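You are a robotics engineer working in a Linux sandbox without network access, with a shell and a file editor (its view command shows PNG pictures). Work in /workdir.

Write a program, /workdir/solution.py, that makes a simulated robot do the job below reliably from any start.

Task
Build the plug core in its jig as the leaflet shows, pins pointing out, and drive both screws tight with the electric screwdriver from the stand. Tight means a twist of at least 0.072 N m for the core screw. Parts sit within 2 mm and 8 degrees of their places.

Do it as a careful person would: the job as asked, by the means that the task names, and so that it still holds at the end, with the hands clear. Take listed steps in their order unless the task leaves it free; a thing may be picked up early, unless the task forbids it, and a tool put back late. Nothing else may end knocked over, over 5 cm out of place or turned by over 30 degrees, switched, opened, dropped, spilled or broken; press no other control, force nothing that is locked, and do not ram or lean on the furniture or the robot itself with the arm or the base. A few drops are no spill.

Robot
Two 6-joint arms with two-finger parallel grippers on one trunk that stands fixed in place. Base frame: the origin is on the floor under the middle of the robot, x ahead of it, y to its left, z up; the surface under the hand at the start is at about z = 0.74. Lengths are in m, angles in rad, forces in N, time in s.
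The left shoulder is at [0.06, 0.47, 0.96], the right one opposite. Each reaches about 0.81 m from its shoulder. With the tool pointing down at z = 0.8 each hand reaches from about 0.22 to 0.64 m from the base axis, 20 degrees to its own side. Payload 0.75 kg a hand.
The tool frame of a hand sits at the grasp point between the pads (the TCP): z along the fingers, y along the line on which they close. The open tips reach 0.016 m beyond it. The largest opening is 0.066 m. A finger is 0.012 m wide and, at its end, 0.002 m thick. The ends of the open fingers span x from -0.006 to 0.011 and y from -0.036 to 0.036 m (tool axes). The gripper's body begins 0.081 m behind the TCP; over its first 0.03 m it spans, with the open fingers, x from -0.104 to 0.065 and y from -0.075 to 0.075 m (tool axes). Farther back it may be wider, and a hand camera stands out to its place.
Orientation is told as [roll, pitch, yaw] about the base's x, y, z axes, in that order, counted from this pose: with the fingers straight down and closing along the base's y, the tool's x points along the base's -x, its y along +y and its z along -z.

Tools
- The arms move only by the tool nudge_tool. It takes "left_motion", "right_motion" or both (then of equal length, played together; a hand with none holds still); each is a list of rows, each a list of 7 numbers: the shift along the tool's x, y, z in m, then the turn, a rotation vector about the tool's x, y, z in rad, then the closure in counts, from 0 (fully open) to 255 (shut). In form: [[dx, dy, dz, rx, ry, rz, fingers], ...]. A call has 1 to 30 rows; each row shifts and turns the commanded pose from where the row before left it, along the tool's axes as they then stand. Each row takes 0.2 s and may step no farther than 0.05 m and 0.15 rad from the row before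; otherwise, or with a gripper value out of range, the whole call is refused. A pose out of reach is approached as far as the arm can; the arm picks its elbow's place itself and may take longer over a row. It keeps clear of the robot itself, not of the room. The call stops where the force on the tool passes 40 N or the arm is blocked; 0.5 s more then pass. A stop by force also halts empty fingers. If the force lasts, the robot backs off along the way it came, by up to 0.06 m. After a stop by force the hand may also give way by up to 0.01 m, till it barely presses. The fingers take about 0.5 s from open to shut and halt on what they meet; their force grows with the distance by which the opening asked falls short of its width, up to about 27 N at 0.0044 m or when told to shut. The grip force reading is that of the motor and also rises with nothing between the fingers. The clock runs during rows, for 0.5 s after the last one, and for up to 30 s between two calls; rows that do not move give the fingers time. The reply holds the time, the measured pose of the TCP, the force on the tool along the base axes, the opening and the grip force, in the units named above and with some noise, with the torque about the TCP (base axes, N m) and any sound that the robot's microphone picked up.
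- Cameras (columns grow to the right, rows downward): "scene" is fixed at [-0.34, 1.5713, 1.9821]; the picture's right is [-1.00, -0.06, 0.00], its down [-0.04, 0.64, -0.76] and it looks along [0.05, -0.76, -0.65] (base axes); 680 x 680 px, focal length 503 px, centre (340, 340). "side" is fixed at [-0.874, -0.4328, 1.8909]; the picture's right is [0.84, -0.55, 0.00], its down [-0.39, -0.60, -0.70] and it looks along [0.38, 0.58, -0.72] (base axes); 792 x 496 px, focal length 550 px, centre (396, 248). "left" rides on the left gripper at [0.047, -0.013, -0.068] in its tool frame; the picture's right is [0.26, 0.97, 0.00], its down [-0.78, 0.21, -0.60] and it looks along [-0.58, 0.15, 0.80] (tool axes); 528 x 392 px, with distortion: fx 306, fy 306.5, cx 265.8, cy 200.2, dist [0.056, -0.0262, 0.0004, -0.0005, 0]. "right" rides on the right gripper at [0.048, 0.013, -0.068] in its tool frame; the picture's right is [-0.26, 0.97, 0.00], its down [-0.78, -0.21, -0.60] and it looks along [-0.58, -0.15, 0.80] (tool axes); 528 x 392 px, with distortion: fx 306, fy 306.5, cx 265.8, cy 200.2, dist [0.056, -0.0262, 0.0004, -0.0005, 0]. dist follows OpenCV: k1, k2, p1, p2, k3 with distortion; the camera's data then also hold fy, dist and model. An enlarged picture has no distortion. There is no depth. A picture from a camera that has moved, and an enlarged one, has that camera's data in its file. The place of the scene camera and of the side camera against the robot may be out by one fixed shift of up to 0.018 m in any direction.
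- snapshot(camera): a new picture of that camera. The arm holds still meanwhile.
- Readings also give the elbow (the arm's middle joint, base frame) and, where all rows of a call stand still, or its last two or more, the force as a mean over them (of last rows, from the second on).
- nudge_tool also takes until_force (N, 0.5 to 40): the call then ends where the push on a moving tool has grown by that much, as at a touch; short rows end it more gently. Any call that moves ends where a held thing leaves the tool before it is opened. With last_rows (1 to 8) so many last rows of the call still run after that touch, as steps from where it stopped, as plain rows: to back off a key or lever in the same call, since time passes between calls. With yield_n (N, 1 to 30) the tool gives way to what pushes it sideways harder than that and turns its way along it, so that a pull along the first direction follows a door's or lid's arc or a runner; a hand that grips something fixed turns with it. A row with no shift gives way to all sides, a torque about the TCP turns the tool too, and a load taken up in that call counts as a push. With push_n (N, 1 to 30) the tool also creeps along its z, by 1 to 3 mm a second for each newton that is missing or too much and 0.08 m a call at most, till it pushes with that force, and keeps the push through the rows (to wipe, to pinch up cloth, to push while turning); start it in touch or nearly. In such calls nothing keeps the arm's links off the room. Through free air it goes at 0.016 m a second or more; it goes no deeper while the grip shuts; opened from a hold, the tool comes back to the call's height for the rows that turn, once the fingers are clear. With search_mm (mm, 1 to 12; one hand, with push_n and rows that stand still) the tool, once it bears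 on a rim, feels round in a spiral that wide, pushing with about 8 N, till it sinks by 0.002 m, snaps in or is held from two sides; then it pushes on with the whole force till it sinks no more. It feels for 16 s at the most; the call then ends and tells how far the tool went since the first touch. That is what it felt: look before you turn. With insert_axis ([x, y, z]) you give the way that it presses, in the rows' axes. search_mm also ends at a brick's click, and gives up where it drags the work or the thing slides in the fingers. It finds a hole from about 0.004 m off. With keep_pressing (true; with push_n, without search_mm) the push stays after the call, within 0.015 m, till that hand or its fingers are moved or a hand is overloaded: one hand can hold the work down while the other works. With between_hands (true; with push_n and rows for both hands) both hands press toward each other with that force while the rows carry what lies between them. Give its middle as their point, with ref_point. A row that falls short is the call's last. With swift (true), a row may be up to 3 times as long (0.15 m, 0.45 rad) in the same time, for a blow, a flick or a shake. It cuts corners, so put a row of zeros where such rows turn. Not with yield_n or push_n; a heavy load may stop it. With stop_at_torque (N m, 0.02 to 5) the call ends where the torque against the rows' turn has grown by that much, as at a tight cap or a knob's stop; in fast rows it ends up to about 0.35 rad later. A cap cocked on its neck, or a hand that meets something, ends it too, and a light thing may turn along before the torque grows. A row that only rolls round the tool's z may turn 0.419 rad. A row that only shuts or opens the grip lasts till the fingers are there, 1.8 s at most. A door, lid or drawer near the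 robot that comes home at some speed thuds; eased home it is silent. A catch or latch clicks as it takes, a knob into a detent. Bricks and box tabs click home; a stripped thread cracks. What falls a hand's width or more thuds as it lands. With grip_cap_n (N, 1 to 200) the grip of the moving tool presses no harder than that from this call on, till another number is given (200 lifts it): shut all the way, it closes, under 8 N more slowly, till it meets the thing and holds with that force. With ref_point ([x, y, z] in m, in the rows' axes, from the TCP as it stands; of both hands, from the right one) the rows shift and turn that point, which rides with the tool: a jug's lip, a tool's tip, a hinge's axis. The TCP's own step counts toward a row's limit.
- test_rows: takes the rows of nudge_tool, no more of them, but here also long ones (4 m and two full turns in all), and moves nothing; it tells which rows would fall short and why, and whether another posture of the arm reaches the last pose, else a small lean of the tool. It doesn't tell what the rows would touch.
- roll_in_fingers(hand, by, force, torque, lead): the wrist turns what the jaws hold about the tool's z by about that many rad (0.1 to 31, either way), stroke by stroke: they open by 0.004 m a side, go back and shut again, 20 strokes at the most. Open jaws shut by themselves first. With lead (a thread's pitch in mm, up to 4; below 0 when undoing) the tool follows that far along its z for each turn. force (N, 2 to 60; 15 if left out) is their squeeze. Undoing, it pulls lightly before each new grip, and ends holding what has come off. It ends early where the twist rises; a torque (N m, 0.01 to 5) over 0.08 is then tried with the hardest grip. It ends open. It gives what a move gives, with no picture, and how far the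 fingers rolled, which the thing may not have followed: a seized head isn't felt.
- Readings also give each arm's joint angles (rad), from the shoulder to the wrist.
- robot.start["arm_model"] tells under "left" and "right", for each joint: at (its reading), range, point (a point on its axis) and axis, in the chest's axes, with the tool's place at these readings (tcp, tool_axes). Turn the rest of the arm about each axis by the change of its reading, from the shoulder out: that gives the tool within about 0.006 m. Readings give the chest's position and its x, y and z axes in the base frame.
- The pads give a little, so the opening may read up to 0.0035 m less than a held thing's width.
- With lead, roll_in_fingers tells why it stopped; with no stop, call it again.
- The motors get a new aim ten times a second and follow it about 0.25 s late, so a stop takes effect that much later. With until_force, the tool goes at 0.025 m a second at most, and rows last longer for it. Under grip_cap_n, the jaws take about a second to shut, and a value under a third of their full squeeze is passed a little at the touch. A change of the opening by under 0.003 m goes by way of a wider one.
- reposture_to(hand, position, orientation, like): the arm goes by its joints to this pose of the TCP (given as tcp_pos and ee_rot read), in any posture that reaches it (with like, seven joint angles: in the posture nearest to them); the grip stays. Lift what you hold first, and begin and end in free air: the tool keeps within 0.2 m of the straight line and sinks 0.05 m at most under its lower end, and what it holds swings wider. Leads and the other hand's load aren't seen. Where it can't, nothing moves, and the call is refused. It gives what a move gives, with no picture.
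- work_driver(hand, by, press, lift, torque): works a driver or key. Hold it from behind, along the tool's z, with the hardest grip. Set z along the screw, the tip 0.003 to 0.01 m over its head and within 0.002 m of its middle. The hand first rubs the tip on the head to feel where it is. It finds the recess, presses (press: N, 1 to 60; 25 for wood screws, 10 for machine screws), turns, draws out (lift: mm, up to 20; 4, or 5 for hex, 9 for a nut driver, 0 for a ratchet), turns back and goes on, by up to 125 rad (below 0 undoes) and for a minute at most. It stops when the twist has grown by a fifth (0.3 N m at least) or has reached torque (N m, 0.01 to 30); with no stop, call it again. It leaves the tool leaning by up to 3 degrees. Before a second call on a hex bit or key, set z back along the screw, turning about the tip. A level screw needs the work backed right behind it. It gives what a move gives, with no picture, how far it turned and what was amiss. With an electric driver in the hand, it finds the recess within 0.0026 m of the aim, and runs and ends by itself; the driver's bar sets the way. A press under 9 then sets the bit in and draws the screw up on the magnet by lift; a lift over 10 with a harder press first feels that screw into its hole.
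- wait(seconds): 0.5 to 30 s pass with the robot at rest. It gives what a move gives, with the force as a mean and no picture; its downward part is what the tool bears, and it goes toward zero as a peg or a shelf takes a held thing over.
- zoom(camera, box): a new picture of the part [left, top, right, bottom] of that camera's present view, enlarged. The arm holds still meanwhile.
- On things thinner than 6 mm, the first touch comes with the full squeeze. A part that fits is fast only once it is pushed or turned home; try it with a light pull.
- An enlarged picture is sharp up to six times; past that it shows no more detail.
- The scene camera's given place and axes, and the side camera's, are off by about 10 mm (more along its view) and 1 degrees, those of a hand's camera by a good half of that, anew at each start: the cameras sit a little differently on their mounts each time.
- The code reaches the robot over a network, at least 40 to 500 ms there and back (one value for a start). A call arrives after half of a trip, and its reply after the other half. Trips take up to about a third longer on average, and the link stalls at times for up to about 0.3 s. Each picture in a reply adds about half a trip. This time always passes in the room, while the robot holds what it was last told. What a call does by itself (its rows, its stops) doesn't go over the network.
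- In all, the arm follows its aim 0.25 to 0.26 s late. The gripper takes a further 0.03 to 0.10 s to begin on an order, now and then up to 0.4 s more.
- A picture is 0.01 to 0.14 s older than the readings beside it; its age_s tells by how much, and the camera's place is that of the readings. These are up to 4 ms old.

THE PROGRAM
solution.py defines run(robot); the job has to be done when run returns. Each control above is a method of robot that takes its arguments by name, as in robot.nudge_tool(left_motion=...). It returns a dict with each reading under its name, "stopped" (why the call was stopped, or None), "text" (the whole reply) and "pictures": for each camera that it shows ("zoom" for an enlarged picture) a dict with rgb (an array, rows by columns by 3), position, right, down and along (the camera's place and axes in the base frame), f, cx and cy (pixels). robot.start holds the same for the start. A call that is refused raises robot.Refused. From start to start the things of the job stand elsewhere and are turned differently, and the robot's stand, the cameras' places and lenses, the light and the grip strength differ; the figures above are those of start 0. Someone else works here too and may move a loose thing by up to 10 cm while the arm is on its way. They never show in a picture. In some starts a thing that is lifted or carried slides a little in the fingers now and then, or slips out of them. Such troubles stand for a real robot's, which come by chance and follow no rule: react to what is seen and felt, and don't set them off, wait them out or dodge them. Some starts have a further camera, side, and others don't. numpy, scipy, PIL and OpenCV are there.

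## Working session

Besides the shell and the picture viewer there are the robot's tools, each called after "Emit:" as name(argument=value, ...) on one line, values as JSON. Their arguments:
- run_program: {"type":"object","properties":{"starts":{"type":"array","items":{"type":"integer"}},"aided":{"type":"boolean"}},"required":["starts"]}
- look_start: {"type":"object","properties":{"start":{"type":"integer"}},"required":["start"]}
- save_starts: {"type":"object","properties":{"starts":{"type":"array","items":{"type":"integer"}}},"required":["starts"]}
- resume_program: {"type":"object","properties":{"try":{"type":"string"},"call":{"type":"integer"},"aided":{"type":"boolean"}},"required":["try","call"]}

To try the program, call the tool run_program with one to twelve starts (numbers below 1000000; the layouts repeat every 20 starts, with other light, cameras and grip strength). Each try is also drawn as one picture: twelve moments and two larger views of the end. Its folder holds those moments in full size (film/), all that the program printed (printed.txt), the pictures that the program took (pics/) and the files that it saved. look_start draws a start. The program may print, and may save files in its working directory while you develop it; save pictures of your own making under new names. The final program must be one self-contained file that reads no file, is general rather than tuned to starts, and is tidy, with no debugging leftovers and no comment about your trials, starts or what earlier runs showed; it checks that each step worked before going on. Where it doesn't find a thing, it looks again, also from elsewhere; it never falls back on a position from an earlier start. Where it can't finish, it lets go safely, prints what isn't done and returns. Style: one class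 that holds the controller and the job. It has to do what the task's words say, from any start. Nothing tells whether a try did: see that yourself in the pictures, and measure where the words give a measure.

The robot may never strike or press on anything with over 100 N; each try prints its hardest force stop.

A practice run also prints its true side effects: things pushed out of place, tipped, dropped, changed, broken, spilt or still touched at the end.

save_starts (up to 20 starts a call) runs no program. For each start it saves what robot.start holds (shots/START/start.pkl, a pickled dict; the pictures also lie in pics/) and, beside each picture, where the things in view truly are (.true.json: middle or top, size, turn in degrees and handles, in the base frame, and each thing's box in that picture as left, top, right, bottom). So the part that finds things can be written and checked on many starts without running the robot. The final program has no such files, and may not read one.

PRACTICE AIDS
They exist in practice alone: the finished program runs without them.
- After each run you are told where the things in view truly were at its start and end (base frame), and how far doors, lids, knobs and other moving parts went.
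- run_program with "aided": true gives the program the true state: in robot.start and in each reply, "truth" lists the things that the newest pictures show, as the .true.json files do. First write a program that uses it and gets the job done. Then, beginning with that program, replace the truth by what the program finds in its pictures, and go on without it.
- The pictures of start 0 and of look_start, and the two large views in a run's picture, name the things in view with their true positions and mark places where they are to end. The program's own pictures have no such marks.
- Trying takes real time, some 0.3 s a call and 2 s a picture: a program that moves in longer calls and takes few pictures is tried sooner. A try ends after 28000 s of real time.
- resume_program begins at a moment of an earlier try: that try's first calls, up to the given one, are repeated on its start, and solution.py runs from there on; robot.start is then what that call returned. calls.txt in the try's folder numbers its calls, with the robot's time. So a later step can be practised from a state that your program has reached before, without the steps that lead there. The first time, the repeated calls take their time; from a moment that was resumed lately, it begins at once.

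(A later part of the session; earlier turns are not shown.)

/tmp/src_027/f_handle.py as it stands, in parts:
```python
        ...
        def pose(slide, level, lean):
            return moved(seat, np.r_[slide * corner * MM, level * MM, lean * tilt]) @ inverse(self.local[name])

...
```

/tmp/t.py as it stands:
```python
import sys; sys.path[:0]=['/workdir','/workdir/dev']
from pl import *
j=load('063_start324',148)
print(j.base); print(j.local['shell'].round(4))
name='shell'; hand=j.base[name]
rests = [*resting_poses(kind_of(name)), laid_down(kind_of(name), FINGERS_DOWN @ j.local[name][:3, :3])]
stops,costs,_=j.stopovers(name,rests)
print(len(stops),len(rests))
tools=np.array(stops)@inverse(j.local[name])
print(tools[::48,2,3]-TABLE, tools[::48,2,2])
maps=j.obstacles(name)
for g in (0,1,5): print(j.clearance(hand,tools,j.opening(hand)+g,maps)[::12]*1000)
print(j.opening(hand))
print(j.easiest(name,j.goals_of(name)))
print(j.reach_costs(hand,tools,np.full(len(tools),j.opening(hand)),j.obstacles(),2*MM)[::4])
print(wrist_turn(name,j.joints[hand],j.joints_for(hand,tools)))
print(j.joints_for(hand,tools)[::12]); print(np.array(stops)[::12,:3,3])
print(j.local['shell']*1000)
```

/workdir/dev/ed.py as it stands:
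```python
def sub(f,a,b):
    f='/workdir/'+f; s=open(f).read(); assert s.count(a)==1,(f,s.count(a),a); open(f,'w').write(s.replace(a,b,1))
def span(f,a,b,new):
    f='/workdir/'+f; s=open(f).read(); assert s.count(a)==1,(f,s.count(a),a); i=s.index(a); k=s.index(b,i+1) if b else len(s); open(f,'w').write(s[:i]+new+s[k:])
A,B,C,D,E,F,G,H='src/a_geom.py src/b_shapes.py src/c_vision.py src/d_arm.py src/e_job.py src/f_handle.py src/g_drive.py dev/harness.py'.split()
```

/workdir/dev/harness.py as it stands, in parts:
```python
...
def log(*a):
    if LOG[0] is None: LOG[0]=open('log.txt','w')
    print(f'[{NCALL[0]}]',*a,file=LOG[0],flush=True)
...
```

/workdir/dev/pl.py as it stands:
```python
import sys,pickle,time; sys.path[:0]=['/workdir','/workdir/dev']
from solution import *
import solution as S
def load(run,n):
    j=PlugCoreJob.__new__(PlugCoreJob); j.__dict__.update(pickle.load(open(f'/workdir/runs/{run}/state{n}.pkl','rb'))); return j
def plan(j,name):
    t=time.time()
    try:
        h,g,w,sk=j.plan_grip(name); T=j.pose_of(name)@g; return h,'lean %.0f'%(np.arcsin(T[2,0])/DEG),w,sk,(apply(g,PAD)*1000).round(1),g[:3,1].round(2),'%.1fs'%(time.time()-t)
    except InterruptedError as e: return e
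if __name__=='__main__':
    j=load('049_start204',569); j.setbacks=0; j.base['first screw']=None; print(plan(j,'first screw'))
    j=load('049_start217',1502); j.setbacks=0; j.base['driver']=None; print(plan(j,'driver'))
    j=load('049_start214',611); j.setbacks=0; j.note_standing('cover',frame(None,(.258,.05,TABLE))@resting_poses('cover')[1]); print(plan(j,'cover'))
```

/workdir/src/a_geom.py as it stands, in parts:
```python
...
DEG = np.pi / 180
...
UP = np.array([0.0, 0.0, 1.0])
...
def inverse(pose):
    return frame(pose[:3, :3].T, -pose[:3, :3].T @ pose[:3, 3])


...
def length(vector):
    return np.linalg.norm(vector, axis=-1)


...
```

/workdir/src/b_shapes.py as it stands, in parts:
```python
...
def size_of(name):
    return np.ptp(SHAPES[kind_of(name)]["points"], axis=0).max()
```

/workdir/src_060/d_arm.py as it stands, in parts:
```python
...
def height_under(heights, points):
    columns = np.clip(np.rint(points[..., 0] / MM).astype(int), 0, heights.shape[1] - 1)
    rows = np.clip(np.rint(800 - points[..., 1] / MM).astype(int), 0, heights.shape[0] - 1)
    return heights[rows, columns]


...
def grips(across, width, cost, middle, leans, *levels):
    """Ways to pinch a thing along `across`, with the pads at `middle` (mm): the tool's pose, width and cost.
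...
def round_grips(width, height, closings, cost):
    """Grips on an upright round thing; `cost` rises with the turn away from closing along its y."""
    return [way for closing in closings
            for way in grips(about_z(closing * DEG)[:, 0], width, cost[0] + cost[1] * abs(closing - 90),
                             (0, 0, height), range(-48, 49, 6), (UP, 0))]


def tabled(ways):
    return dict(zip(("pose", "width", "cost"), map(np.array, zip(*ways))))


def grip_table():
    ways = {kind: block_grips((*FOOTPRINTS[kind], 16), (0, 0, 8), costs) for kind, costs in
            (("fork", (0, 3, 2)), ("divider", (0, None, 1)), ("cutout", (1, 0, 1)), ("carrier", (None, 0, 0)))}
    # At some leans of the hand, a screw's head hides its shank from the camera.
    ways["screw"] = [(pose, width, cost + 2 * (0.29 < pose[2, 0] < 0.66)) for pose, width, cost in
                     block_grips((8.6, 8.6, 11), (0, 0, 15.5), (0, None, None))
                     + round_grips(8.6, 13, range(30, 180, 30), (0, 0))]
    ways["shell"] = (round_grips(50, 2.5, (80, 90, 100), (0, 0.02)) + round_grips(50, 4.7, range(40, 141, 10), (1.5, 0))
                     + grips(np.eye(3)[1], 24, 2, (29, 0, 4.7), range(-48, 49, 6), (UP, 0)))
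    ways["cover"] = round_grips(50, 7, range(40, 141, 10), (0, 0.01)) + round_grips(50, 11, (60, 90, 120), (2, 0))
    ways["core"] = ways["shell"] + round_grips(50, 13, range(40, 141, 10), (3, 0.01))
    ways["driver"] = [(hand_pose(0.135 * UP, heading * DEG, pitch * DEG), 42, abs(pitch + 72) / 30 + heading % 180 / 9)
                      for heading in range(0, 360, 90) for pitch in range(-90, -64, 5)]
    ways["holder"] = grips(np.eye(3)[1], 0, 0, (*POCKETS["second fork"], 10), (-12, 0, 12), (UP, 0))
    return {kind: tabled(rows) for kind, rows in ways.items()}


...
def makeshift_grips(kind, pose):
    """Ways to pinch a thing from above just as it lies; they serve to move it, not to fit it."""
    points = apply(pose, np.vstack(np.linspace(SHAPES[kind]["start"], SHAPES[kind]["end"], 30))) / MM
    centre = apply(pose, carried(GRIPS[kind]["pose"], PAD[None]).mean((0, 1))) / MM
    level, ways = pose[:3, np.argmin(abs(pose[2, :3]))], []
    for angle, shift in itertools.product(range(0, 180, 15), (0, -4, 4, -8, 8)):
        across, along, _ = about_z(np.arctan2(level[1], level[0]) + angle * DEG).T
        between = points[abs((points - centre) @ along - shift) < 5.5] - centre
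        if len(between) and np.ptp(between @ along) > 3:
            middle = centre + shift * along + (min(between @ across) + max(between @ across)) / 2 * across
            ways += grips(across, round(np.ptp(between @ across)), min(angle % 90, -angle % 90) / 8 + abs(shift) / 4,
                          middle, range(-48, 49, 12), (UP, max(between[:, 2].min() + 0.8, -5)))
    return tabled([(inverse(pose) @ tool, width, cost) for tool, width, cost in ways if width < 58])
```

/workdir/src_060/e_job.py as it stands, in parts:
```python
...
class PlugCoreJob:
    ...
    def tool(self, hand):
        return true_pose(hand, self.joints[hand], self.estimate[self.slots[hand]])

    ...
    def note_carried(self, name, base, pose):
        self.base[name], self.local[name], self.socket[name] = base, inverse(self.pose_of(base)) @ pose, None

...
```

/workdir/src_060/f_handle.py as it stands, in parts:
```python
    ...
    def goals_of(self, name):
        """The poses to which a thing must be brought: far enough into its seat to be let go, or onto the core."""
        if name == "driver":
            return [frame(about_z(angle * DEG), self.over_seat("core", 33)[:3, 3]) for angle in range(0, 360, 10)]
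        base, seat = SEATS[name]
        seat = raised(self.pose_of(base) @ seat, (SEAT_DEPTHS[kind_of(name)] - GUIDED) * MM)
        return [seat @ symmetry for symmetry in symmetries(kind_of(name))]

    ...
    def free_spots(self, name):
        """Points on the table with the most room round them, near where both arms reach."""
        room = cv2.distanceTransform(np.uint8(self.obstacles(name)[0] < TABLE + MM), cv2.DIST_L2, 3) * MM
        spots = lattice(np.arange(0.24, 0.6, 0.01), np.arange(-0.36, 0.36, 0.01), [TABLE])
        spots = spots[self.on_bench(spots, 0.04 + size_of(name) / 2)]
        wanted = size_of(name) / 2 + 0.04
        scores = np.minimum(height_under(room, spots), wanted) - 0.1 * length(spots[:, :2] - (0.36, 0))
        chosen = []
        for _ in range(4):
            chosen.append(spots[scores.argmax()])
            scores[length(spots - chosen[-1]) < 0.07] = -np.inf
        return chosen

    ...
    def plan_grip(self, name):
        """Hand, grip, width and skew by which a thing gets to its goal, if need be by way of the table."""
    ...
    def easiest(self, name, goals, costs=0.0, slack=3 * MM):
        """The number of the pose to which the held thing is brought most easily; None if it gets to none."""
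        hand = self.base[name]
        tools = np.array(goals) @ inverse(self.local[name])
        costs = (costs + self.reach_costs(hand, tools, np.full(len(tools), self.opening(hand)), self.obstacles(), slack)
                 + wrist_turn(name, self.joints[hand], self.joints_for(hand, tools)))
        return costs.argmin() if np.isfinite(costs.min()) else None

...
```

View /workdir/v/m.png

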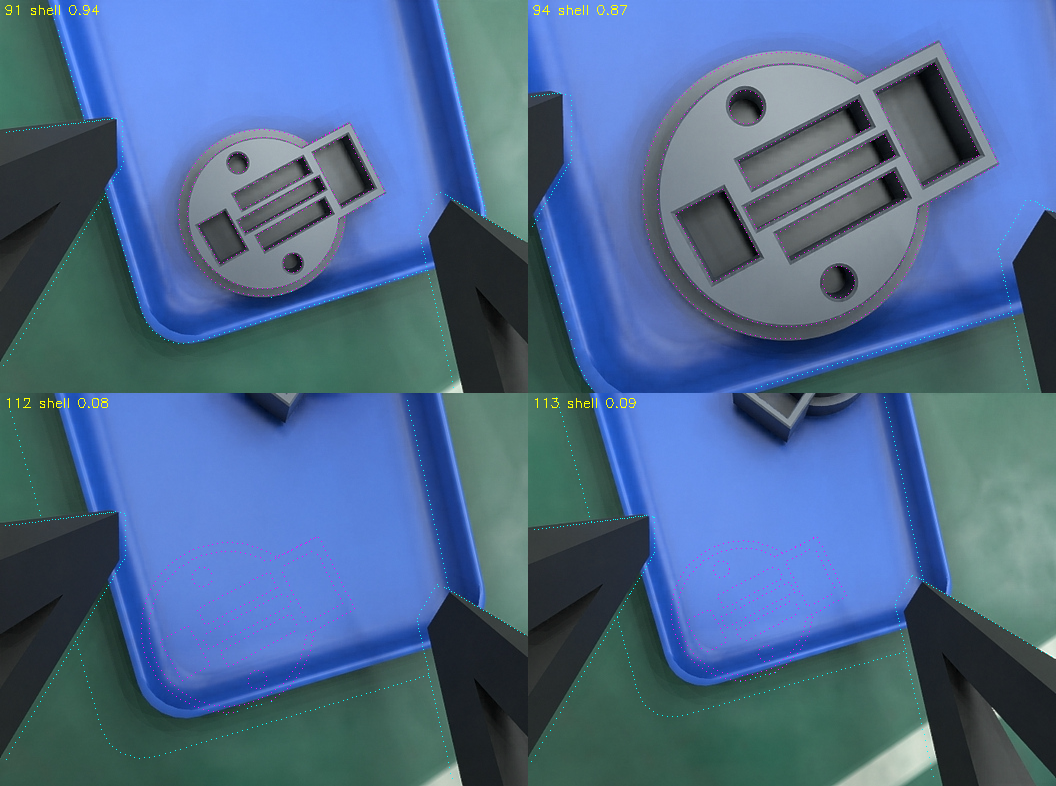

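```bash
cd /workdir; grep -n "DETOUR\b.*=\|^PAD\|^TIP\|LEEWAYS =" src/*.py; cat > /tmp/cl.py <<'E'
import sys,glob,re,os; sys.path[:0]=['/workdir','/workdir/dev']
from pl import *
for d in sorted(glob.glob('/workdir/runs/0[56]*/log.txt'))+sorted(glob.glob('/workdir/runs/04[5-9]*/log.txt')):
    L=open(d).read().split('\n'); run=os.path.basename(os.path.dirname(d))
    for name in ('shell','cover'):
        i=next((k for k,l in enumerate(L) if l.endswith('STEP fit '+name)),None)
        if i is None: continue
        n=int(re.match(r'\[(\d+)\]',L[i]).group(1))
        if not os.path.exists(f'/workdir/runs/{run}/state{n}.pkl'): continue
        j=load(run,n); j.setbacks=0
        if j.base.get(name,1) is not None: continue
        pin=next((l for l in L[i:] if 'pinch '+name in l),'')
        try:
            h,g,w,sk=j.plan_grip(name)
        except Exception as e: print(run,name,e); continue
        j.note_carried(name,h,j.tool(h)@inverse(g)); j.reading[h+'_width']=(w-1.2)/1000
        print(run,name,h,w,'closing %.0f'%(np.degrees(np.arctan2(g[1,1],g[0,1]))%180),'lean %.0f'%(np.arcsin(g[2,0])/DEG),'direct' if j.easiest(name,j.goals_of(name)) is not None else 'STOPOVER',pin.split()[-2:])
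E
python /tmp/cl.py > /tmp/cl0.txt; awk '{print $2,$4,$6,$9}' /tmp/cl0.txt | sort | uniq -c; grep "closing 40\|closing 140" /tmp/cl0.txt
```

```text
src/d_arm.py:11:TIP = np.array([4.2, 0.0, 15.5]) * MM
src/d_arm.py:161:PAD = TIP - 5 * MM * UP
src/d_arm.py:162:TIP_CORNERS = TIP + np.array([(-5, 0, 0), (5, 0, 0)]) * MM
src/e_job.py:44:DETOUR = 8.0
src/e_job.py:46:LEEWAYS = ((1, 0), (3.5, 0), (3.5, 12), (3.5, -12))
src/f_handle.py:238:            if costs.min() > DETOUR + 4 and np.isfinite(taking.min()) and name != "driver":
      8 cover 50 100 direct
      7 cover 50 110 direct
      1 cover 50 120 direct
      3 cover 50 130 direct
      4 cover 50 140 direct
      4 cover 50 50 direct
      1 cover 50 70 direct
      3 cover 50 80 direct
     22 cover 50 90 direct
      4 shell 24 90 direct
     15 shell 50 100 direct
      2 shell 50 110 direct
      1 shell 50 120 direct
      4 shell 50 140 direct
      5 shell 50 40 direct
      1 shell 50 70 direct
      4 shell 50 80 direct
     35 shell 50 90 direct
051_start241 shell left 50 closing 40 lean 6 direct ['50', '48.5']
052_start205 shell left 50 closing 140 lean 36 direct ['50', '48.5']
052_start21 shell left 50 closing 40 lean 6 direct ['50', '48.7']
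052_start222 cover left 50 closing 140 lean -30 direct ['50', '49.1']
052_start42 cover left 50 closing 140 lean -30 direct ['50', '49.5']
063_start321 shell left 50 closing 40 lean 6 direct ['50', '48.9']
063_start322 cover left 50 closing 140 lean -30 direct ['50', '49.2']
063_start325 shell left 50 closing 140 lean 36 direct ['50', '56.1']
046_start141 shell left 50 closing 40 lean 6 direct ['50', '48.5']
047_start141 shell left 50 closing 40 lean 6 direct ['50', '48.5']
047_start162 cover left 50 closing 140 lean -30 direct ['50', '49.3']
047_start168 shell left 50 closing 140 lean -6 direct ['50', '48.6']
049_start205 shell left 50 closing 140 lean 36 direct ['50', '48.7']
```

```bash
cd /workdir; grep -n "SHELL_FLANGE.*=" src/*.py; cd dev; python - <<'E'
from ed import *
sub(D,'''    ways["shell"] = (round_grips(50, 2.5, (80, 90, 100), (0, 0.02)) + round_grips(50, 4.7, range(40, 141, 10), (1.5, 0))
                     + grips(np.eye(3)[1], 24, 2, (29, 0, 4.7), range(-48, 49, 6), (UP, 0)))
''','''    # A finger that leans close beside the shell's snout would catch on it.
    ways["shell"] = ([(pose, width, cost) for pose, width, cost in round_grips(50, 4.7, range(40, 141, 10), (1.5, 0))
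                      if abs(pose[0, 1]) < 0.7 or abs(pose[2, 0]) < 0.25]
                     + round_grips(50, 2.5, (80, 90, 100), (0, 0.02))
                     + grips(np.eye(3)[1], 24, 2, (29, 0, 4.7), range(-48, 49, 6), (UP, 0)))
''')
sub(D,'''    return tabled([(inverse(pose) @ tool, width, cost) for tool, width, cost in ways if width < 58])''',
'''    return tabled([(inverse(pose) @ tool, width, cost + 15 * (width > 51)) for tool, width, cost in ways if width < 58])''')
sub(F,'''        """Points on the table with the most room round them, near where both arms reach."""''',
'''        """Points on the table with much room round them: three near where both arms reach, one before each arm."""''')
sub(F,'''        wanted = size_of(name) / 2 + 0.04
        scores = np.minimum(height_under(room, spots), wanted) - 0.1 * length(spots[:, :2] - (0.36, 0))
        chosen = []
        for _ in range(4):
            chosen.append(spots[scores.argmax()])
''','''        scores, chosen = np.minimum(height_under(room, spots), size_of(name) / 2 + 0.04), []
        for side in (0, 0, 0, 0.25, -0.25):
            chosen.append(spots[np.argmax(scores - 0.1 * length(spots[:, :2] - (0.36, side)))])
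''')
E
cd ..; ./mk drop2; python /tmp/t.py | tail -22;  python /tmp/cl.py > /tmp/cl1.txt; diff /tmp/cl0.txt /tmp/cl1.txt
```

```text
src/b_shapes.py:7:JIG_FLOOR, SHELL_FLANGE, SHELL_TOP, SLOT_FLOOR, STAND_TOP = 12.0, 8.0, 12.0, 4.0, 70.0
src/b_shapes.py:46:    return [prism(keyhole(25, 35, 12), 0, SHELL_FLANGE, 0.75 * np.array(GREY), sole=0.63 * np.array(GREY)),
src/b_shapes.py:47:            prism(keyhole(22, 35, 12), SHELL_FLANGE, SHELL_TOP, GREY, wall=0.5 * np.array(GREY),
 [ 0.96  1.42  0.3  -0.01  1.42  0.98]
 [ 1.17  1.42  0.3  -0.01  1.42  1.19]
 [ 0.7   0.49  2.18 -0.01  0.46  0.72]]
[[ 0.42  0.08  0.74]
 [ 0.42  0.15  0.74]
 [ 0.49  0.15  0.74]
 [ 0.36  0.25  0.74]
 [ 0.27 -0.29  0.74]
 [ 0.42  0.08  0.75]
 [ 0.42  0.15  0.75]
 [ 0.49  0.15  0.75]
 [ 0.36  0.25  0.75]
 [ 0.27 -0.29  0.75]
 [ 0.42  0.08  0.74]
 [ 0.42  0.15  0.74]
 [ 0.49  0.15  0.74]
 [ 0.36  0.25  0.74]
 [ 0.27 -0.29  0.74]]
[[-659.6   750.91   32.6     3.67]
 [ 751.43  659.77    6.8    -0.18]
 [ -16.4    28.98 -999.45   21.13]
 [   0.      0.      0.   1000.  ]]
12c12
< 052_start205 shell left 50 closing 140 lean 36 direct ['50', '48.5']
---
> 052_start205 shell left 50 closing 130 lean -30 direct ['50', '48.5']
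46c46
< 063_start325 shell left 50 closing 140 lean 36 direct ['50', '56.1']
---
> 063_start325 shell left 50 closing 130 lean -30 direct ['50', '56.1']
107c107
< 049_start205 shell left 50 closing 140 lean 36 direct ['50', '48.7']
---
> 049_start205 shell left 50 closing 130 lean -30 direct ['50', '48.7']
```

```bash
cd /workdir; sed -n '330,$p' runs/063_start330/log.txt | grep -v "approach\|MAP\|ERR" | cut -c1-210 | head -90
```

```text
[437] DROP cover [468.01  84.98 839.13] 0.08646500595795747
[439] MISHAP dropped cover
[439] TRUTH [('e shell', 470, 85, 758, -90.0, 0), ('e cover', 470, 72, 769, -88.0, 10), ('ct fork', 412, -66, 752, -116.0, 0), ('ct fork', 389, -113, 752, -116.0, 0), ('divider', 365, -161, 752, -116.0, 0), ('c
[439] CHECKPOINT mishap t=746
[444]  travel l [-0.8   0.86  0.99  0.01  1.25 -0.04] (-1.2 0.5 -1.6 | 0.2 0.1 -0.3)
[445]   study l stand 1.00/417 (1.2 -0.5 -0.5 | -0.2 0.3 -0.4)
[445]   study l jig 0.87/862 (0.0 0.1 -0.4 | -0.1 -0.3 0.1)
[446]   recognise l cover [458.1  125.31] True cover 0.84/686 (12.8 -13.5 -8.0 | -4.4 7.7 -12.2) 5.0s
[446] PLAN cover left lean 1 (np.int64(50), 0) at (467.1 83.6 762.9 | 0.1 11.0 -87.6) jig 0.1s
[448]  travel l [-0.78  1.08  0.77  0.01  1.25 -2.38] (1.6 1.4 -1.1 | 0.0 -0.1 0.1)
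[449]   study l jig 0.90/1010 (0.2 -0.2 -0.0 | 0.1 -0.0 -0.0) shell 0.88/280 (-0.9 -0.1 0.0 | 0.0 0.0 0.3) cover 0.88/675 (0.8 -0.3 0.0 | 0.7 -2.3 0.1)
[452]   study l jig 0.84/1247 (0.7 0.0 -0.3 | 0.2 -0.2 -0.1) shell 0.95/120 (-0.7 0.3 0.0 | 0.0 0.0 -0.1) cover 0.84/1143 (0.1 -0.0 0.1 | -0.8 2.2 -0.2)
[466]   lower 9 (2.4 -2.2 0.5 | -0.6 -0.6 0.1) [-1.1  1.7 -0.2] 
[468]   pinch cover 50 49.2
[473]  travel l [-0.7   0.95  1.04 -0.16  0.99 -2.18] (-1.1 0.0 -3.2 | 0.4 0.2 0.3)
[474]   study l jig 0.76/510 (-0.1 0.6 -0.5 | 0.0 -0.0 -0.1) shell 0.95/90 (0.0 0.7 0.0 | -0.0 -0.0 5.7) cover 0.96/904 (1.6 0.2 -0.6 | -0.0 -1.4 -5.8)
[474]   held True (1.3 -0.5 38.8 | 1.9 1.7 -0.8)
[477]   study l jig 0.78/780 (-0.2 0.2 -0.9 | -0.0 -0.0 0.0) shell 0.95/130 (-0.1 -0.0 0.0 | 0.0 -0.0 4.4) cover 0.96/1077 (-0.1 0.1 -0.5 | 0.0 1.3 -0.5)
[477]   held True (0.8 -0.6 15.9 | 0.9 -0.2 2.0)
[477]  FEEL cover [-1.  1.]
[483]   lower 2 (0.9 -0.9 0.4 | -0.1 -0.1 0.1) [-1.9  1.8  0.6] (0.4 -1.6 5.3 | 0.9 1.2 -0.1)
[484]   lower 1 (0.8 -0.6 -0.3 | -0.3 -0.1 0.1) [-2.6  2.8  2.8] (0.2 -1.7 4.1 | 0.9 1.3 -0.1)
[486]   lower 2 (-0.2 0.8 -2.4 | 0.1 -0.1 0.1) [-2.2  0.1  3.3] (1.3 -0.9 4.3 | 0.9 0.9 -0.1)
[486]   lower 0 (0.0 -0.0 -5.3 | 0.1 -0.1 0.1) [-2.2  0.1  3.3] (1.3 -0.9 4.3 | 0.9 0.9 -0.1)
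[487]     stir (1.0 1.3 3.6 | 1.2 0.7 -0.1) [-0.9  0.2  3.9] 0.0
[488]     stir (-0.6 1.1 3.4 | 1.0 1.0 -0.1) [-0.3 -0.5  1.2] 0.0
[489]     stir (-0.7 1.2 3.2 | 1.1 0.8 -0.3) [-0.6 -0.7  0.9] -0.7
[490]     stir (-0.4 1.3 2.7 | 1.0 0.6 -0.1) [-1.3  1.5  7.1] -1.6
[491]     stir (-0.4 1.3 2.8 | 1.0 0.6 -0.2) [-1.9 -0.6  5.8] 0.0
[492]     stir (0.5 1.2 2.9 | -0.2 -0.1 -0.2) [-4.2  2.6  3.5] 0.0
[492]   lower 0 (0.0 -0.0 -4.9 | 0.2 -0.1 0.2) [-4.2  2.6  3.5] (0.5 1.2 2.9 | -0.2 -0.1 -0.2)
[494]     stir (-1.4 0.8 8.9 | -0.4 0.4 -0.5) [-0.3  0.  -1.9] -0.0
[496]  travel l [-0.68  0.98  1.02 -0.21  1.02 -2.13] (0.2 0.1 3.3 | 0.1 -0.3 0.1)
[497]   study l jig 0.76/567 (0.2 0.3 -0.3 | 0.0 -0.1 -0.1) shell 0.96/145 (0.2 0.3 0.0 | -0.0 0.0 0.1) cover 0.92/850 (0.0 -0.1 -0.0 | 0.0 -0.7 0.4)
[497]   held True (0.2 -2.0 31.8 | -0.5 0.7 3.7)
[500]   study l jig 0.83/807 (0.0 -0.5 -0.2 | 0.1 -0.2 -0.1) shell 0.96/215 (0.8 -0.0 0.0 | -0.0 0.0 0.7) cover 0.95/1024 (-0.0 0.0 -0.1 | -0.1 0.6 -0.1)
[500]   held True (0.2 -1.3 16.2 | -1.3 0.6 -0.5)
[500]  FEEL cover [-1. -1.]
[506]   lower 2 (-0.8 0.8 -0.5 | -0.1 0.2 0.0) [-1.7  1.8  0.3] (2.1 1.9 6.2 | -0.8 1.1 -0.0)
[509]   lower 3 (0.8 -0.2 -0.6 | -0.3 -0.1 0.1) [-2.2  1.7  2.8] (0.6 0.1 4.4 | -1.1 1.3 -0.1)
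[511]   lower 2 (-0.8 0.5 -2.4 | -0.2 -0.1 0.2) [-0.5  0.5  3.4] (1.0 1.5 4.2 | -1.1 1.2 -0.2)
[511]   lower 0 (-0.0 0.0 -5.2 | -0.2 -0.1 0.2) [-0.5  0.5  3.4] (1.0 1.5 4.2 | -1.1 1.2 -0.2)
[512]     stir (0.6 -0.0 5.1 | -0.8 0.8 0.1) [ 0.2  0.1 -0.5] 0.0
[513]     stir (-1.3 0.5 3.5 | -0.7 0.9 -0.1) [ 1.2 -1.1  0.4] -1.4
[514]     stir (-1.4 0.6 3.2 | -0.3 0.6 0.4) [ 3.4 -1.4  0.2] -2.4
[515]     stir (-2.1 -2.6 4.3 | -0.7 0.6 0.2) [ 1.8 -0.3  2.7] -3.0
[516]     stir (-2.1 -2.7 3.9 | -0.5 0.9 -0.2) [-1.1  1.6  6.6] -3.0
[517]     stir (-0.1 -2.6 1.5 | -0.0 -0.0 -0.0) [ 3.3 -2.2 -2. ] 0.0
[518]   lower 1 (-0.1 -0.1 -2.5 | 0.0 0.0 -0.1) [-2.5  3.1  3.2] (-0.1 -2.5 0.5 | 0.0 -0.0 0.1)
[526]  travel l [-0.77  0.85  1.19  0.02  0.89 -0.03] (-2.3 -0.1 -1.7 | 0.1 0.2 -0.6)
[527]   study l jig 0.94/1275 (-0.5 0.4 -0.1 | 0.2 0.0 0.0) shell 0.61/186 (-0.5 -1.9 0.0 | 0.0 -0.0 3.0) cover 0.78/1107 (-0.5 -1.4 2.0 | 4.7 0.3 1.1)
[527]  SITS cover False
[528]  travel l [-0.64  0.76  1.45 -0.45  0.59  0.97] (-1.0 1.5 -0.9 | 0.2 -0.0 -0.2)
[529]   study l jig 0.98/1172 (-0.5 0.7 -0.1 | 0.1 0.1 -0.1) shell 0.81/133 (1.0 -2.4 0.0 | 0.0 0.0 1.0) cover 0.95/1017 (-1.3 -0.5 1.4 | 7.2 -1.7 2.4)
[529]  SITS cover False
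[530]  travel l [-0.86  0.96  0.98  0.2   1.09 -1.22] (-0.4 -1.3 -1.0 | 0.0 0.1 0.4)
[531]   study l jig 0.99/1262 (-0.3 -0.1 -0.2 | 0.1 0.0 0.0) shell 0.82/553 (0.5 -2.0 -0.0 | 0.0 0.0 -0.5) cover 0.78/1110 (-1.3 -1.4 2.0 | 6.3 -2.1 1.2)
[531]  SITS cover False
[531] STEP fit shell
[532]   study l jig 0.88/1515 (0.1 0.0 -0.1 | 0.1 0.0 0.0) shell 0.24/2940 (0.2 -1.0 3.6 | 6.5 1.7 0.1)
[532]  SITS shell False
[533]  travel l [-0.78  0.87  1.2   0.02  0.86 -0.03] (0.6 1.4 0.6 | -0.0 0.1 -0.3)
[534]   study l jig 0.80/1492 (-1.5 0.7 1.0 | 0.6 -0.8 0.1) shell 0.21/2743 (1.0 -0.9 8.6 | 1.1 1.4 0.1)
[534]  SITS shell False
[535]  travel l [-0.64  0.78  1.46 -0.47  0.56  1.  ] (-0.2 1.6 0.2 | 0.2 -0.1 -0.1)
[536]   study l jig 0.76/1645 (0.1 0.2 0.1 | 0.0 0.1 -0.1) shell 0.18/2100 (-0.6 0.5 -1.8 | 5.1 -5.0 -2.9)
[536]  SITS shell False
[537]  travel l [-0.86  0.98  0.98  0.2   1.08 -1.23] (-0.5 -1.1 -0.9 | -0.0 -0.0 0.2)
[538]   study l jig 0.77/1652 (-0.1 0.0 -0.2 | 0.1 -0.0 -0.0) shell 0.21/2674 (0.9 -0.2 0.1 | -3.0 -0.5 3.7)
[538]  SITS shell False
[539]  travel l [-0.75  1.02  0.88  0.01  1.2   1.04] (0.8 1.0 -1.1 | 0.0 0.2 -0.3)
[540]   study l jig 0.79/1722 (0.6 -0.1 0.0 | 0.1 -0.2 0.1) shell 0.27/2875 (-1.6 -1.0 5.4 | 5.2 -10.8 2.1)
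[540]  SITS shell False
[541]  travel l [-0.54  1.14  0.76 -0.43  1.33  1.9 ] (-0.1 -1.4 0.1 | 0.3 0.0 -0.1)
[542]   study l jig 0.73/1725 (1.2 0.1 0.2 | 0.1 -0.1 0.0) shell 0.30/2211 (0.1 -0.4 -0.2 | -0.5 -1.4 0.2)
[542]  SITS shell False
[543]  RESET left [  4.08   7.43 -15.    -1.97  11.1    4.6 ] (0.5 0.7 3.5 | 0.2 -0.2 -0.0)
[544]  travel l [-0.79  0.83  1.06  0.01  1.21 -0.03] (-0.9 0.6 1.1 | 0.4 0.0 0.2)
[545]   study l stand 1.00/385 (0.4 -0.7 -0.4 | -0.2 0.2 -0.3)
[545]   study l jig 0.86/890 (-0.2 0.0 -0.4 | -0.2 -0.2 0.2)
[546]   recognise l shell [458.89 123.69] False shell 0.88/803 (5.7 -3.0 -2.6 | 1.2 -3.5 -10.2) 1.4s
[547]   recognise l shell [464.61  81.98] False shell 0.86/916 (-3.2 -0.9 14.7 | 1.9 -3.9 -10.2) 1.4s
[548]   recognise l cover [458.72 123.66] True cover 0.87/861 (5.8 -3.0 -2.8 | 1.4 -3.3 -10.5) 1.4s
[549]  travel l [-0.69  1.08  0.59 -0.23  1.46 -1.48] (0.3 0.1 -0.7 | -0.2 0.2 0.2)
[550]   study l jig 0.79/815 (-0.2 0.6 -1.0 | 0.2 0.2 0.2)
[552]  travel l [-0.68  0.96  0.82  0.01  1.33  1.63] (0.2 0.7 1.2 | -0.0 -0.1 -0.5)
[553]   study l holder 0.97/542 (0.7 0.7 1.2 | 0.1 0.3 0.1)
[553]   study l jig 0.88/765 (0.3 0.3 -0.0 | 0.3 -0.0 0.1)
[554]   recognise l shell [479.71 116.2 ] False shell 0.76/602 (-1.9 -4.8 -12.3 | 5.1 15.7 -1.9) 5.8s
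[555]  travel l [-0.93  1.04  0.66  0.13  1.64  0.46] (-0.4 -0.1 -2.4 | -0.0 -0.1 0.4)
```

```bash
cd /workdir; grep -n "DROP" runs/063_start329/log.txt; awk '/DROP/{f=1} f' runs/063_start329/log.txt | grep "recognise\|TRUTH\|MISHAP" | cut -c1-200 | head -24; grep -n "def recognise" -A75 src/e_job.py
```

```text
184:[161] DROP shell [459.99 146.1  830.51] -0.42590340125622156
[163] MISHAP dropped shell
[163] TRUTH [('e shell', 411, 79, 754, 39.0, 161), ('e cover', 478, 201, 752, 36.0, 0), ('ct fork', 467, -114, 752, -104.0, 0), ('ct fork', 455, -165, 752, -104.0, 0), ('divider', 442, -217, 752, -104
[169]   recognise l shell [481.4 207. ] False shell 0.86/844 (-2.2 -2.7 0.7 | 0.1 -0.3 5.4) 1.4s
[170]   recognise l cover [481.45 206.94] True cover 0.86/853 (-2.7 -2.4 0.9 | -0.0 -0.2 5.3) 1.3s
[172]   recognise l shell [420.54 199.34] False  0.4s
[173]   recognise l shell [468.22  54.62] False shell 0.54/675 (-1.9 -5.9 -3.6 | -18.4 16.6 10.1) 5.1s
[174]   recognise l shell [430.69  52.48] False shell 0.74/760 (-2.6 1.2 1.2 | -16.9 -11.0 -10.3) 5.0s
[183]   recognise l shell [480.77  82.4 ] False shell 0.34/362 (1.1 3.3 -7.5 | 6.6 -2.5 0.2) 5.0s
[184]   recognise l shell [510.15  46.87] False  4.7s
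[186]   recognise l shell [462.71  13.71] False  0.3s
[186]   recognise l shell [505.44  16.19] False  0.3s
[191]   recognise l shell [436.67  -8.77] False  0.3s
[191]   recognise l shell [444.99 -14.99] False  0.3s
[191]   recognise l shell [428.49  -2.68] False  0.3s
[197]   recognise r shell [ 420.42 -141.63] False  0.3s
[211]   recognise r shell [482.96  -5.05] False  0.3s
[211]   recognise r shell [464.22 -22.96] False  0.3s
[211]   recognise r shell [476.08  58.08] False  0.3s
[239]   recognise r shell [ 549.74 -240.36] False  0.4s
[242] MISHAP the shell is nowhere to be seen
[242] TRUTH [('e shell', 411, 79, 754, 39.0, 161), ('e cover', 478, 201, 752, 36.0, 0), ('ct fork', 467, -114, 752, -104.0, 0), ('ct fork', 455, -165, 752, -104.0, 0), ('divider', 442, -217, 752, -104
[249]   recognise l shell [482.13 206.22] False shell 0.86/762 (-4.3 -2.3 -0.5 | 0.2 -0.7 20.5) 1.3s
[250]   recognise l cover [482.28 206.08] True cover 0.84/839 (8.4 -5.3 -5.7 | -14.5 -13.8 -8.8) 5.1s
[252]   recognise l shell [422.32 199.54] False  0.3s
514:    def recognise(self, hand, wide, votes, point, name):
515-        """Tries a large thing on a patch of its colour, in any attitude if it has been lost; notes it if it fits."""
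516-        def options_in(picture, attitudes, count, reach):
517-            return [option for rival in (("shell", "cover") if kind in ("shell", "cover") else (kind,)) for option in
518-                    self.likely_poses(hand, picture, votes, spot, rival, attitudes(rival), count, reach)[:32]]
519-
520-        kind, size, lost = kind_of(name), size_of(name), name in self.last_seen and name not in FIXTURES
521-        spot = np.r_[point[:2], TABLE if name in FIXTURES else height_under(self.obstacles()[0], point)]
522-        options = options_in(wide, lambda rival: resting_poses(rival)[:None if lost else 1], 8, size / 3)
523-        if not options:
524-            return False
525-        close = self.picture(hand, apply(self.camera(hand) @ options[0][2], SHAPES[kind]["points"].mean(0)),
526-                             0.8 * size + 0.01)
527-        found = [self.best_pose(hand, close, name, options, spread(15, 15, 10, 3, 3, 10))]
528-        prop = self.prop_near(spot, size) if lost else None
529-        if prop and found[0]["match"] < 0.85 and name != "driver":
530-            votes = self.votes_for(hand, close, colour_masks(close), name)
531-            options = options_in(self.marked(hand, close, point), leaning_poses, 1, size / 2)
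532-            found += [self.best_pose(hand, close, name, options, spread(5, 5, 8, 12, 12, 12))] if options else []
533-        body = max(found, key=lambda body: evidence([body]))
534-        pose, extent = self.camera(hand) @ body["pose"], size / body["pose"][2, 3] * close["f"]
535-        vague = body["shown"] < 1.3 * extent or lost and evidence([body]) < 0.75 * extent
536-        needed = 0.8 if name in BOLTED or pose[2, 2] < -0.5 and self.setbacks < 4 else 0.6
537-        if vague or body["kind"] != kind or body["match"] < needed:
538-            return False
539-        rest = max(resting_poses(kind), key=lambda rest: rest[2, :3] @ pose[2, :3])
540-        if prop and rest[2, :3] @ pose[2, :3] < np.cos(6 * DEG):
541-            self.note_carried(name, prop, pose)
542-            return True
543-        self.note_standing(name, laid_flat(pose, rest, spot[2]), height_doubt=(0.3 if name in FIXTURES else 2) * MM)
544-        self.learn(hand, name, body["pose"] @ inverse(self.local[name]), body["doubt"])
545-        if name == "stand" and "driver" not in (*self.base, *self.last_seen):
546-            self.note_seated("driver", "stand", DRIVER_SOCKET)
547-        return True
548-
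549-    def marked(self, hand, picture, point):
550-        """A picture of the surroundings of a point, with its camera, the known things and where their edges run."""
551-        look = dict(picture, camera=self.camera(hand), bodies=self.scene(hand, {})[0])
552-        brush = np.ones((2 + int(MM / length(point - look["camera"][:3, 3]) * look["f"]),) * 2)
553-        edges = cv2.morphologyEx(render(look, look["bodies"], GREEN)[0].sum(2), cv2.MORPH_GRADIENT, brush)
554-        return dict(look, known=dict(look, edges=np.float32(edges > 0)))
555-
556-    def close_look(self, hand, name, point, reach):
557-        """A close picture of where a small part may lie, and its likeliest poses there, each with its attitude."""
558-        kind, size = kind_of(name), size_of(name)
559-        prop = self.prop_near(point, size)
560-        if prop:
561-            self.study(hand, self.picture(hand, point, 0.07), self.doubts_about(hand, prop))
562-        look = self.marked(hand, self.picture(hand, point, reach + size), point)
563-        votes = self.votes_for(hand, look, colour_masks(look), name)
564-        spot, options, guesses = np.r_[point[:2], height_under(self.obstacles()[0], point)], [], []
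565-        for flat in (True, False)[:1 + bool(prop)]:
566-            rests = resting_poses(kind) if flat else leaning_poses(kind)
567-            for _, rest, pose in self.likely_poses(hand, look, votes, spot, kind, rests, 3 if flat else 1, reach)[:8]:
568-                options.append((rest if flat else None, look["camera"] @ pose))
569-        if prop == "holder":
570-            pockets = [self.pose_of(prop) @ at(*POCKETS[other], SLOT_FLOOR) for other in POCKETS if kind in other]
571-            options += [(None, pose) for pose in pockets if length(pose[:3, 3] - point) < reach + size / 2]
572-        for rest, pose in options:
573-            pose, bodies = fit_to_looks([look], SHAPES[kind], pose, LEANING if rest is None else LYING)
574-            guesses.append({"pose": pose, "rest": rest, "bodies": bodies})
575-        return look, sorted(guesses, key=worth, reverse=True)[:5]
576-
577-    def identify(self, name, look, guesses):
578-        """Tests guesses at a small part's pose from two more sides, and notes the best if it holds."""
579-        model, looks = SHAPES[kind_of(name)], [look]
580-        point = apply(guesses[0]["pose"], model["points"].mean(0))
581-        views = self.views_of(point, 0.15, (5, -10, 20), 0.7) + self.views_of(point, 0.24, (5, -10, 20, -30), 0.5)
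582-        for hand, pose in views[:2]:
583-            self.travel(hand, pose)
584-            look, more = self.close_look(hand, name, point, 10 * MM)
585-            looks, guesses = looks + [look], guesses + more
586-        heights = self.obstacles()[0]
587-        for guess in guesses:
588-            pose, rest = fit_to_looks(looks, model, guess["pose"], LOOSE)[0], guess["rest"]
589-            if rest is not None:
```

```bash
cd /workdir; grep "recognise . shell" runs/063_start329/log.txt | grep "shell 0" | cut -c1-140; python dev/ov.py 63_329 $(grep "recognise . shell" runs/063_start329/log.txt | grep "False shell 0" | sed 's/\[\([0-9]*\)\].*/\1/' | head -12); grep -n "def scan" -A32 src/e_job.py; grep -n "def patches" -A32 src/e_job.py; grep -n "def votes_for" -A22 src/e_job.py
```

```text
[13]   recognise r shell [455.18  80.01] False shell 0.44/825 (-3.9 -6.4 1.2 | -1.3 6.6 -9.3) 1.0s
[14]   recognise r shell [463.27  30.73] False shell 0.45/872 (-13.3 3.0 9.4 | 1.5 6.4 19.7) 1.0s
[15]   recognise r shell [ 543.86 -180.81] False shell 0.23/839 (-8.8 26.6 -3.7 | 3.5 -0.6 4.8) 0.9s
[23]   recognise r shell [463.79   6.23] False shell 0.47/69 (-14.8 -0.3 -3.3 | -0.6 -0.7 1.2) 0.9s
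[27]   recognise r shell [702.89  13.9 ] False shell 0.49/557 (6.6 0.4 -15.2 | 5.8 -0.9 21.2) 0.9s
[37]   recognise l shell [486.29 315.66] True shell 0.98/2040 (-3.2 -0.9 -3.1 | -0.3 -0.4 22.3) 0.7s
[169]   recognise l shell [481.4 207. ] False shell 0.86/844 (-2.2 -2.7 0.7 | 0.1 -0.3 5.4) 1.4s
[173]   recognise l shell [468.22  54.62] False shell 0.54/675 (-1.9 -5.9 -3.6 | -18.4 16.6 10.1) 5.1s
[174]   recognise l shell [430.69  52.48] False shell 0.74/760 (-2.6 1.2 1.2 | -16.9 -11.0 -10.3) 5.0s
[183]   recognise l shell [480.77  82.4 ] False shell 0.34/362 (1.1 3.3 -7.5 | 6.6 -2.5 0.2) 5.0s
[249]   recognise l shell [482.13 206.22] False shell 0.86/762 (-4.3 -2.3 -0.5 | 0.2 -0.7 20.5) 1.3s
[332]   recognise l shell [482.81 206.08] False shell 0.90/901 (-1.2 -0.5 0.3 | -0.6 -0.5 -9.6) 1.3s
[392]   recognise r shell [487.5  -0.8] True shell 0.89/615 (-4.3 3.6 -2.0 | -12.0 3.9 -2.4) 5.7s
[406]   recognise r shell [484.17 215.2 ] False shell 0.65/677 (2.8 2.3 -9.7 | 16.2 12.3 19.7) 5.7s
[407]   recognise r shell [497.37 216.09] False shell 0.78/735 (-0.6 -7.0 -2.7 | 21.0 -7.4 -20.5) 5.5s
433:    def scan(self, hand):
434-        """Looks over the hand's whole view for those large things whose places are unknown."""
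435-        wide = self.picture(hand)
436-        masks = colour_masks(wide)
437-        self.overviews.append((hand, self.joints[hand], wide, masks))
438-        for name in FIXTURES:
439-            if name in self.base and self.share_in_view(hand, wide, name) > 0.7:
440-                if not self.study(hand, wide, {name: FAR}) and name not in BOLTED:
441-                    self.forget(name)
442-        for name in (*FIXTURES, *self.large_parts, *{"driver"} & set(self.last_seen)):
443-            for votes, point in self.patches(hand, wide, masks, name) if name not in self.base else ():
444-                if self.recognise(hand, wide, votes, point, name):
445-                    break
446-        return wide, masks
447-
448-    def share_in_view(self, hand, picture, name):
449-        bodies, _ = self.scene(hand, {})
450-        body = next(body for body in bodies if body["name"] == name)
451-        pixels = project(picture, apply(body["pose"], body["model"]["points"]))
452-        free = sample(render(picture, bodies[:1], GREEN)[2], pixels, cv2.INTER_NEAREST) < 0
453-        return np.mean(free & np.all((pixels > 0) & (pixels < picture["rgb"].shape[1::-1]), 1))
454-
455-    def votes_for(self, hand, picture, masks, name):
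456-        """For each pixel 1 if it has the thing's colour, -1 if not, and 0 if something known may have it there."""
457-        colour, (bodies, _) = COLOURS[kind_of(name)], self.scene(hand, {})
458-        shades, _, owners = render(picture, bodies, GREEN)
459-        alike = [number for number, body in enumerate(bodies)
460-                 if body["name"] in ("fingers", "driver", "leaflet") or COLOURS[kind_of(body["name"])] == colour]
461-        known = np.isin(owners, alike) | (colour == "black") & (shades.max(2) < 70)
462-        return np.float32(np.where(masks[colour], 1, -1) * (cv2.dilate(np.uint8(known), np.ones((5, 5))) == 0))
463-
464-    def patches(self, hand, picture, masks, name):
465-        """Patches of the thing's colour and size that nothing known explains: votes for it, and its place."""
464:    def patches(self, hand, picture, masks, name):
465-        """Patches of the thing's colour and size that nothing known explains: votes for it, and its place."""
466-        kind, camera, votes = kind_of(name), self.camera(hand), self.votes_for(hand, picture, masks, name)
467-        mark, size = (masks["red"], 0.02) if kind == "stand" else (masks[COLOURS[kind]], size_of(name))
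468-        heights = self.obstacles(*NAMES * (name in FIXTURES))[0] + (0.108 if kind == "stand" else 0.006)
469-        found = []
470-        for middle, span in blobs(mark & (votes != 0), kind in ("shell", "cover")):
471-            depths = np.arange(0.05, 0.7, MM)
472-            sight = apply(camera, np.outer(depths, sight_lines(picture, middle)))
473-            floors = height_under(heights, sight)
474-            hit = np.argmax(sight[:, 2] < floors)
475-            ratio = span * depths[hit] / picture["f"] / size
476-            if hit and 0.4 < ratio < 1.7 and self.on_bench(sight[hit]) and floors[hit] < heights.min() + 0.06:
477-                found.append((abs(np.log(ratio)), sight[hit]))
478-        return [(votes, point) for _, point in sorted(found, key=lambda patch: patch[0])[:3]]
479-
480-    def on_bench(self, points, margin=0.0):
481-        """Whether points lie over this station's part of the bench, to which the jig is bolted."""
482-        if "jig" not in self.base:
483-            return np.all(abs(points[..., :2] - (0.44, 0)) < (0.28, 0.52), -1)
484-        return np.all(abs(apply(inverse(self.pose_of("jig")), points)[..., :2]) + margin < (0.385, 0.23), -1)
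485-
486-    def likely_poses(self, hand, picture, votes, spot, kind, rests, count, reach):
487-        """The attitudes and poses (camera frame) in which a thing near that spot fits the picture, best first."""
488-        options, stride = [], 6 if size_of(kind) > 0.1 else 15
489-        for rest in rests:
490-            yaws = np.arange(0, 360 if abs(rest[2, 2]) < 0.999 else ALIKE_AFTER.get(kind, 360), stride) - 180
491-            poses = inverse(self.camera(hand)) @ np.array([frame(about_z(yaw * DEG), spot) @ rest for yaw in yaws])
492-            options += [(score, kind, rest, pose)
493-                        for score, pose in outline_fits(picture, votes, SHAPES[kind], poses, reach)[:count]]
494-        least = 0.15 if "known" in picture and size_of(kind) > 0.04 else 0.3
495-        return [option[1:] for option in sorted(options, key=lambda option: -option[0]) if option[0] > least]
496-
455:    def votes_for(self, hand, picture, masks, name):
456-        """For each pixel 1 if it has the thing's colour, -1 if not, and 0 if something known may have it there."""
457-        colour, (bodies, _) = COLOURS[kind_of(name)], self.scene(hand, {})
458-        shades, _, owners = render(picture, bodies, GREEN)
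459-        alike = [number for number, body in enumerate(bodies)
460-                 if body["name"] in ("fingers", "driver", "leaflet") or COLOURS[kind_of(body["name"])] == colour]
461-        known = np.isin(owners, alike) | (colour == "black") & (shades.max(2) < 70)
462-        return np.float32(np.where(masks[colour], 1, -1) * (cv2.dilate(np.uint8(known), np.ones((5, 5))) == 0))
463-
464-    def patches(self, hand, picture, masks, name):
465-        """Patches of the thing's colour and size that nothing known explains: votes for it, and its place."""
466-        kind, camera, votes = kind_of(name), self.camera(hand), self.votes_for(hand, picture, masks, name)
467-        mark, size = (masks["red"], 0.02) if kind == "stand" else (masks[COLOURS[kind]], size_of(name))
468-        heights = self.obstacles(*NAMES * (name in FIXTURES))[0] + (0.108 if kind == "stand" else 0.006)
469-        found = []
470-        for middle, span in blobs(mark & (votes != 0), kind in ("shell", "cover")):
471-            depths = np.arange(0.05, 0.7, MM)
472-            sight = apply(camera, np.outer(depths, sight_lines(picture, middle)))
473-            floors = height_under(heights, sight)
474-            hit = np.argmax(sight[:, 2] < floors)
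475-            ratio = span * depths[hit] / picture["f"] / size
476-            if hit and 0.4 < ratio < 1.7 and self.on_bench(sight[hit]) and floors[hit] < heights.min() + 0.06:
477-                found.append((abs(np.log(ratio)), sight[hit]))
```

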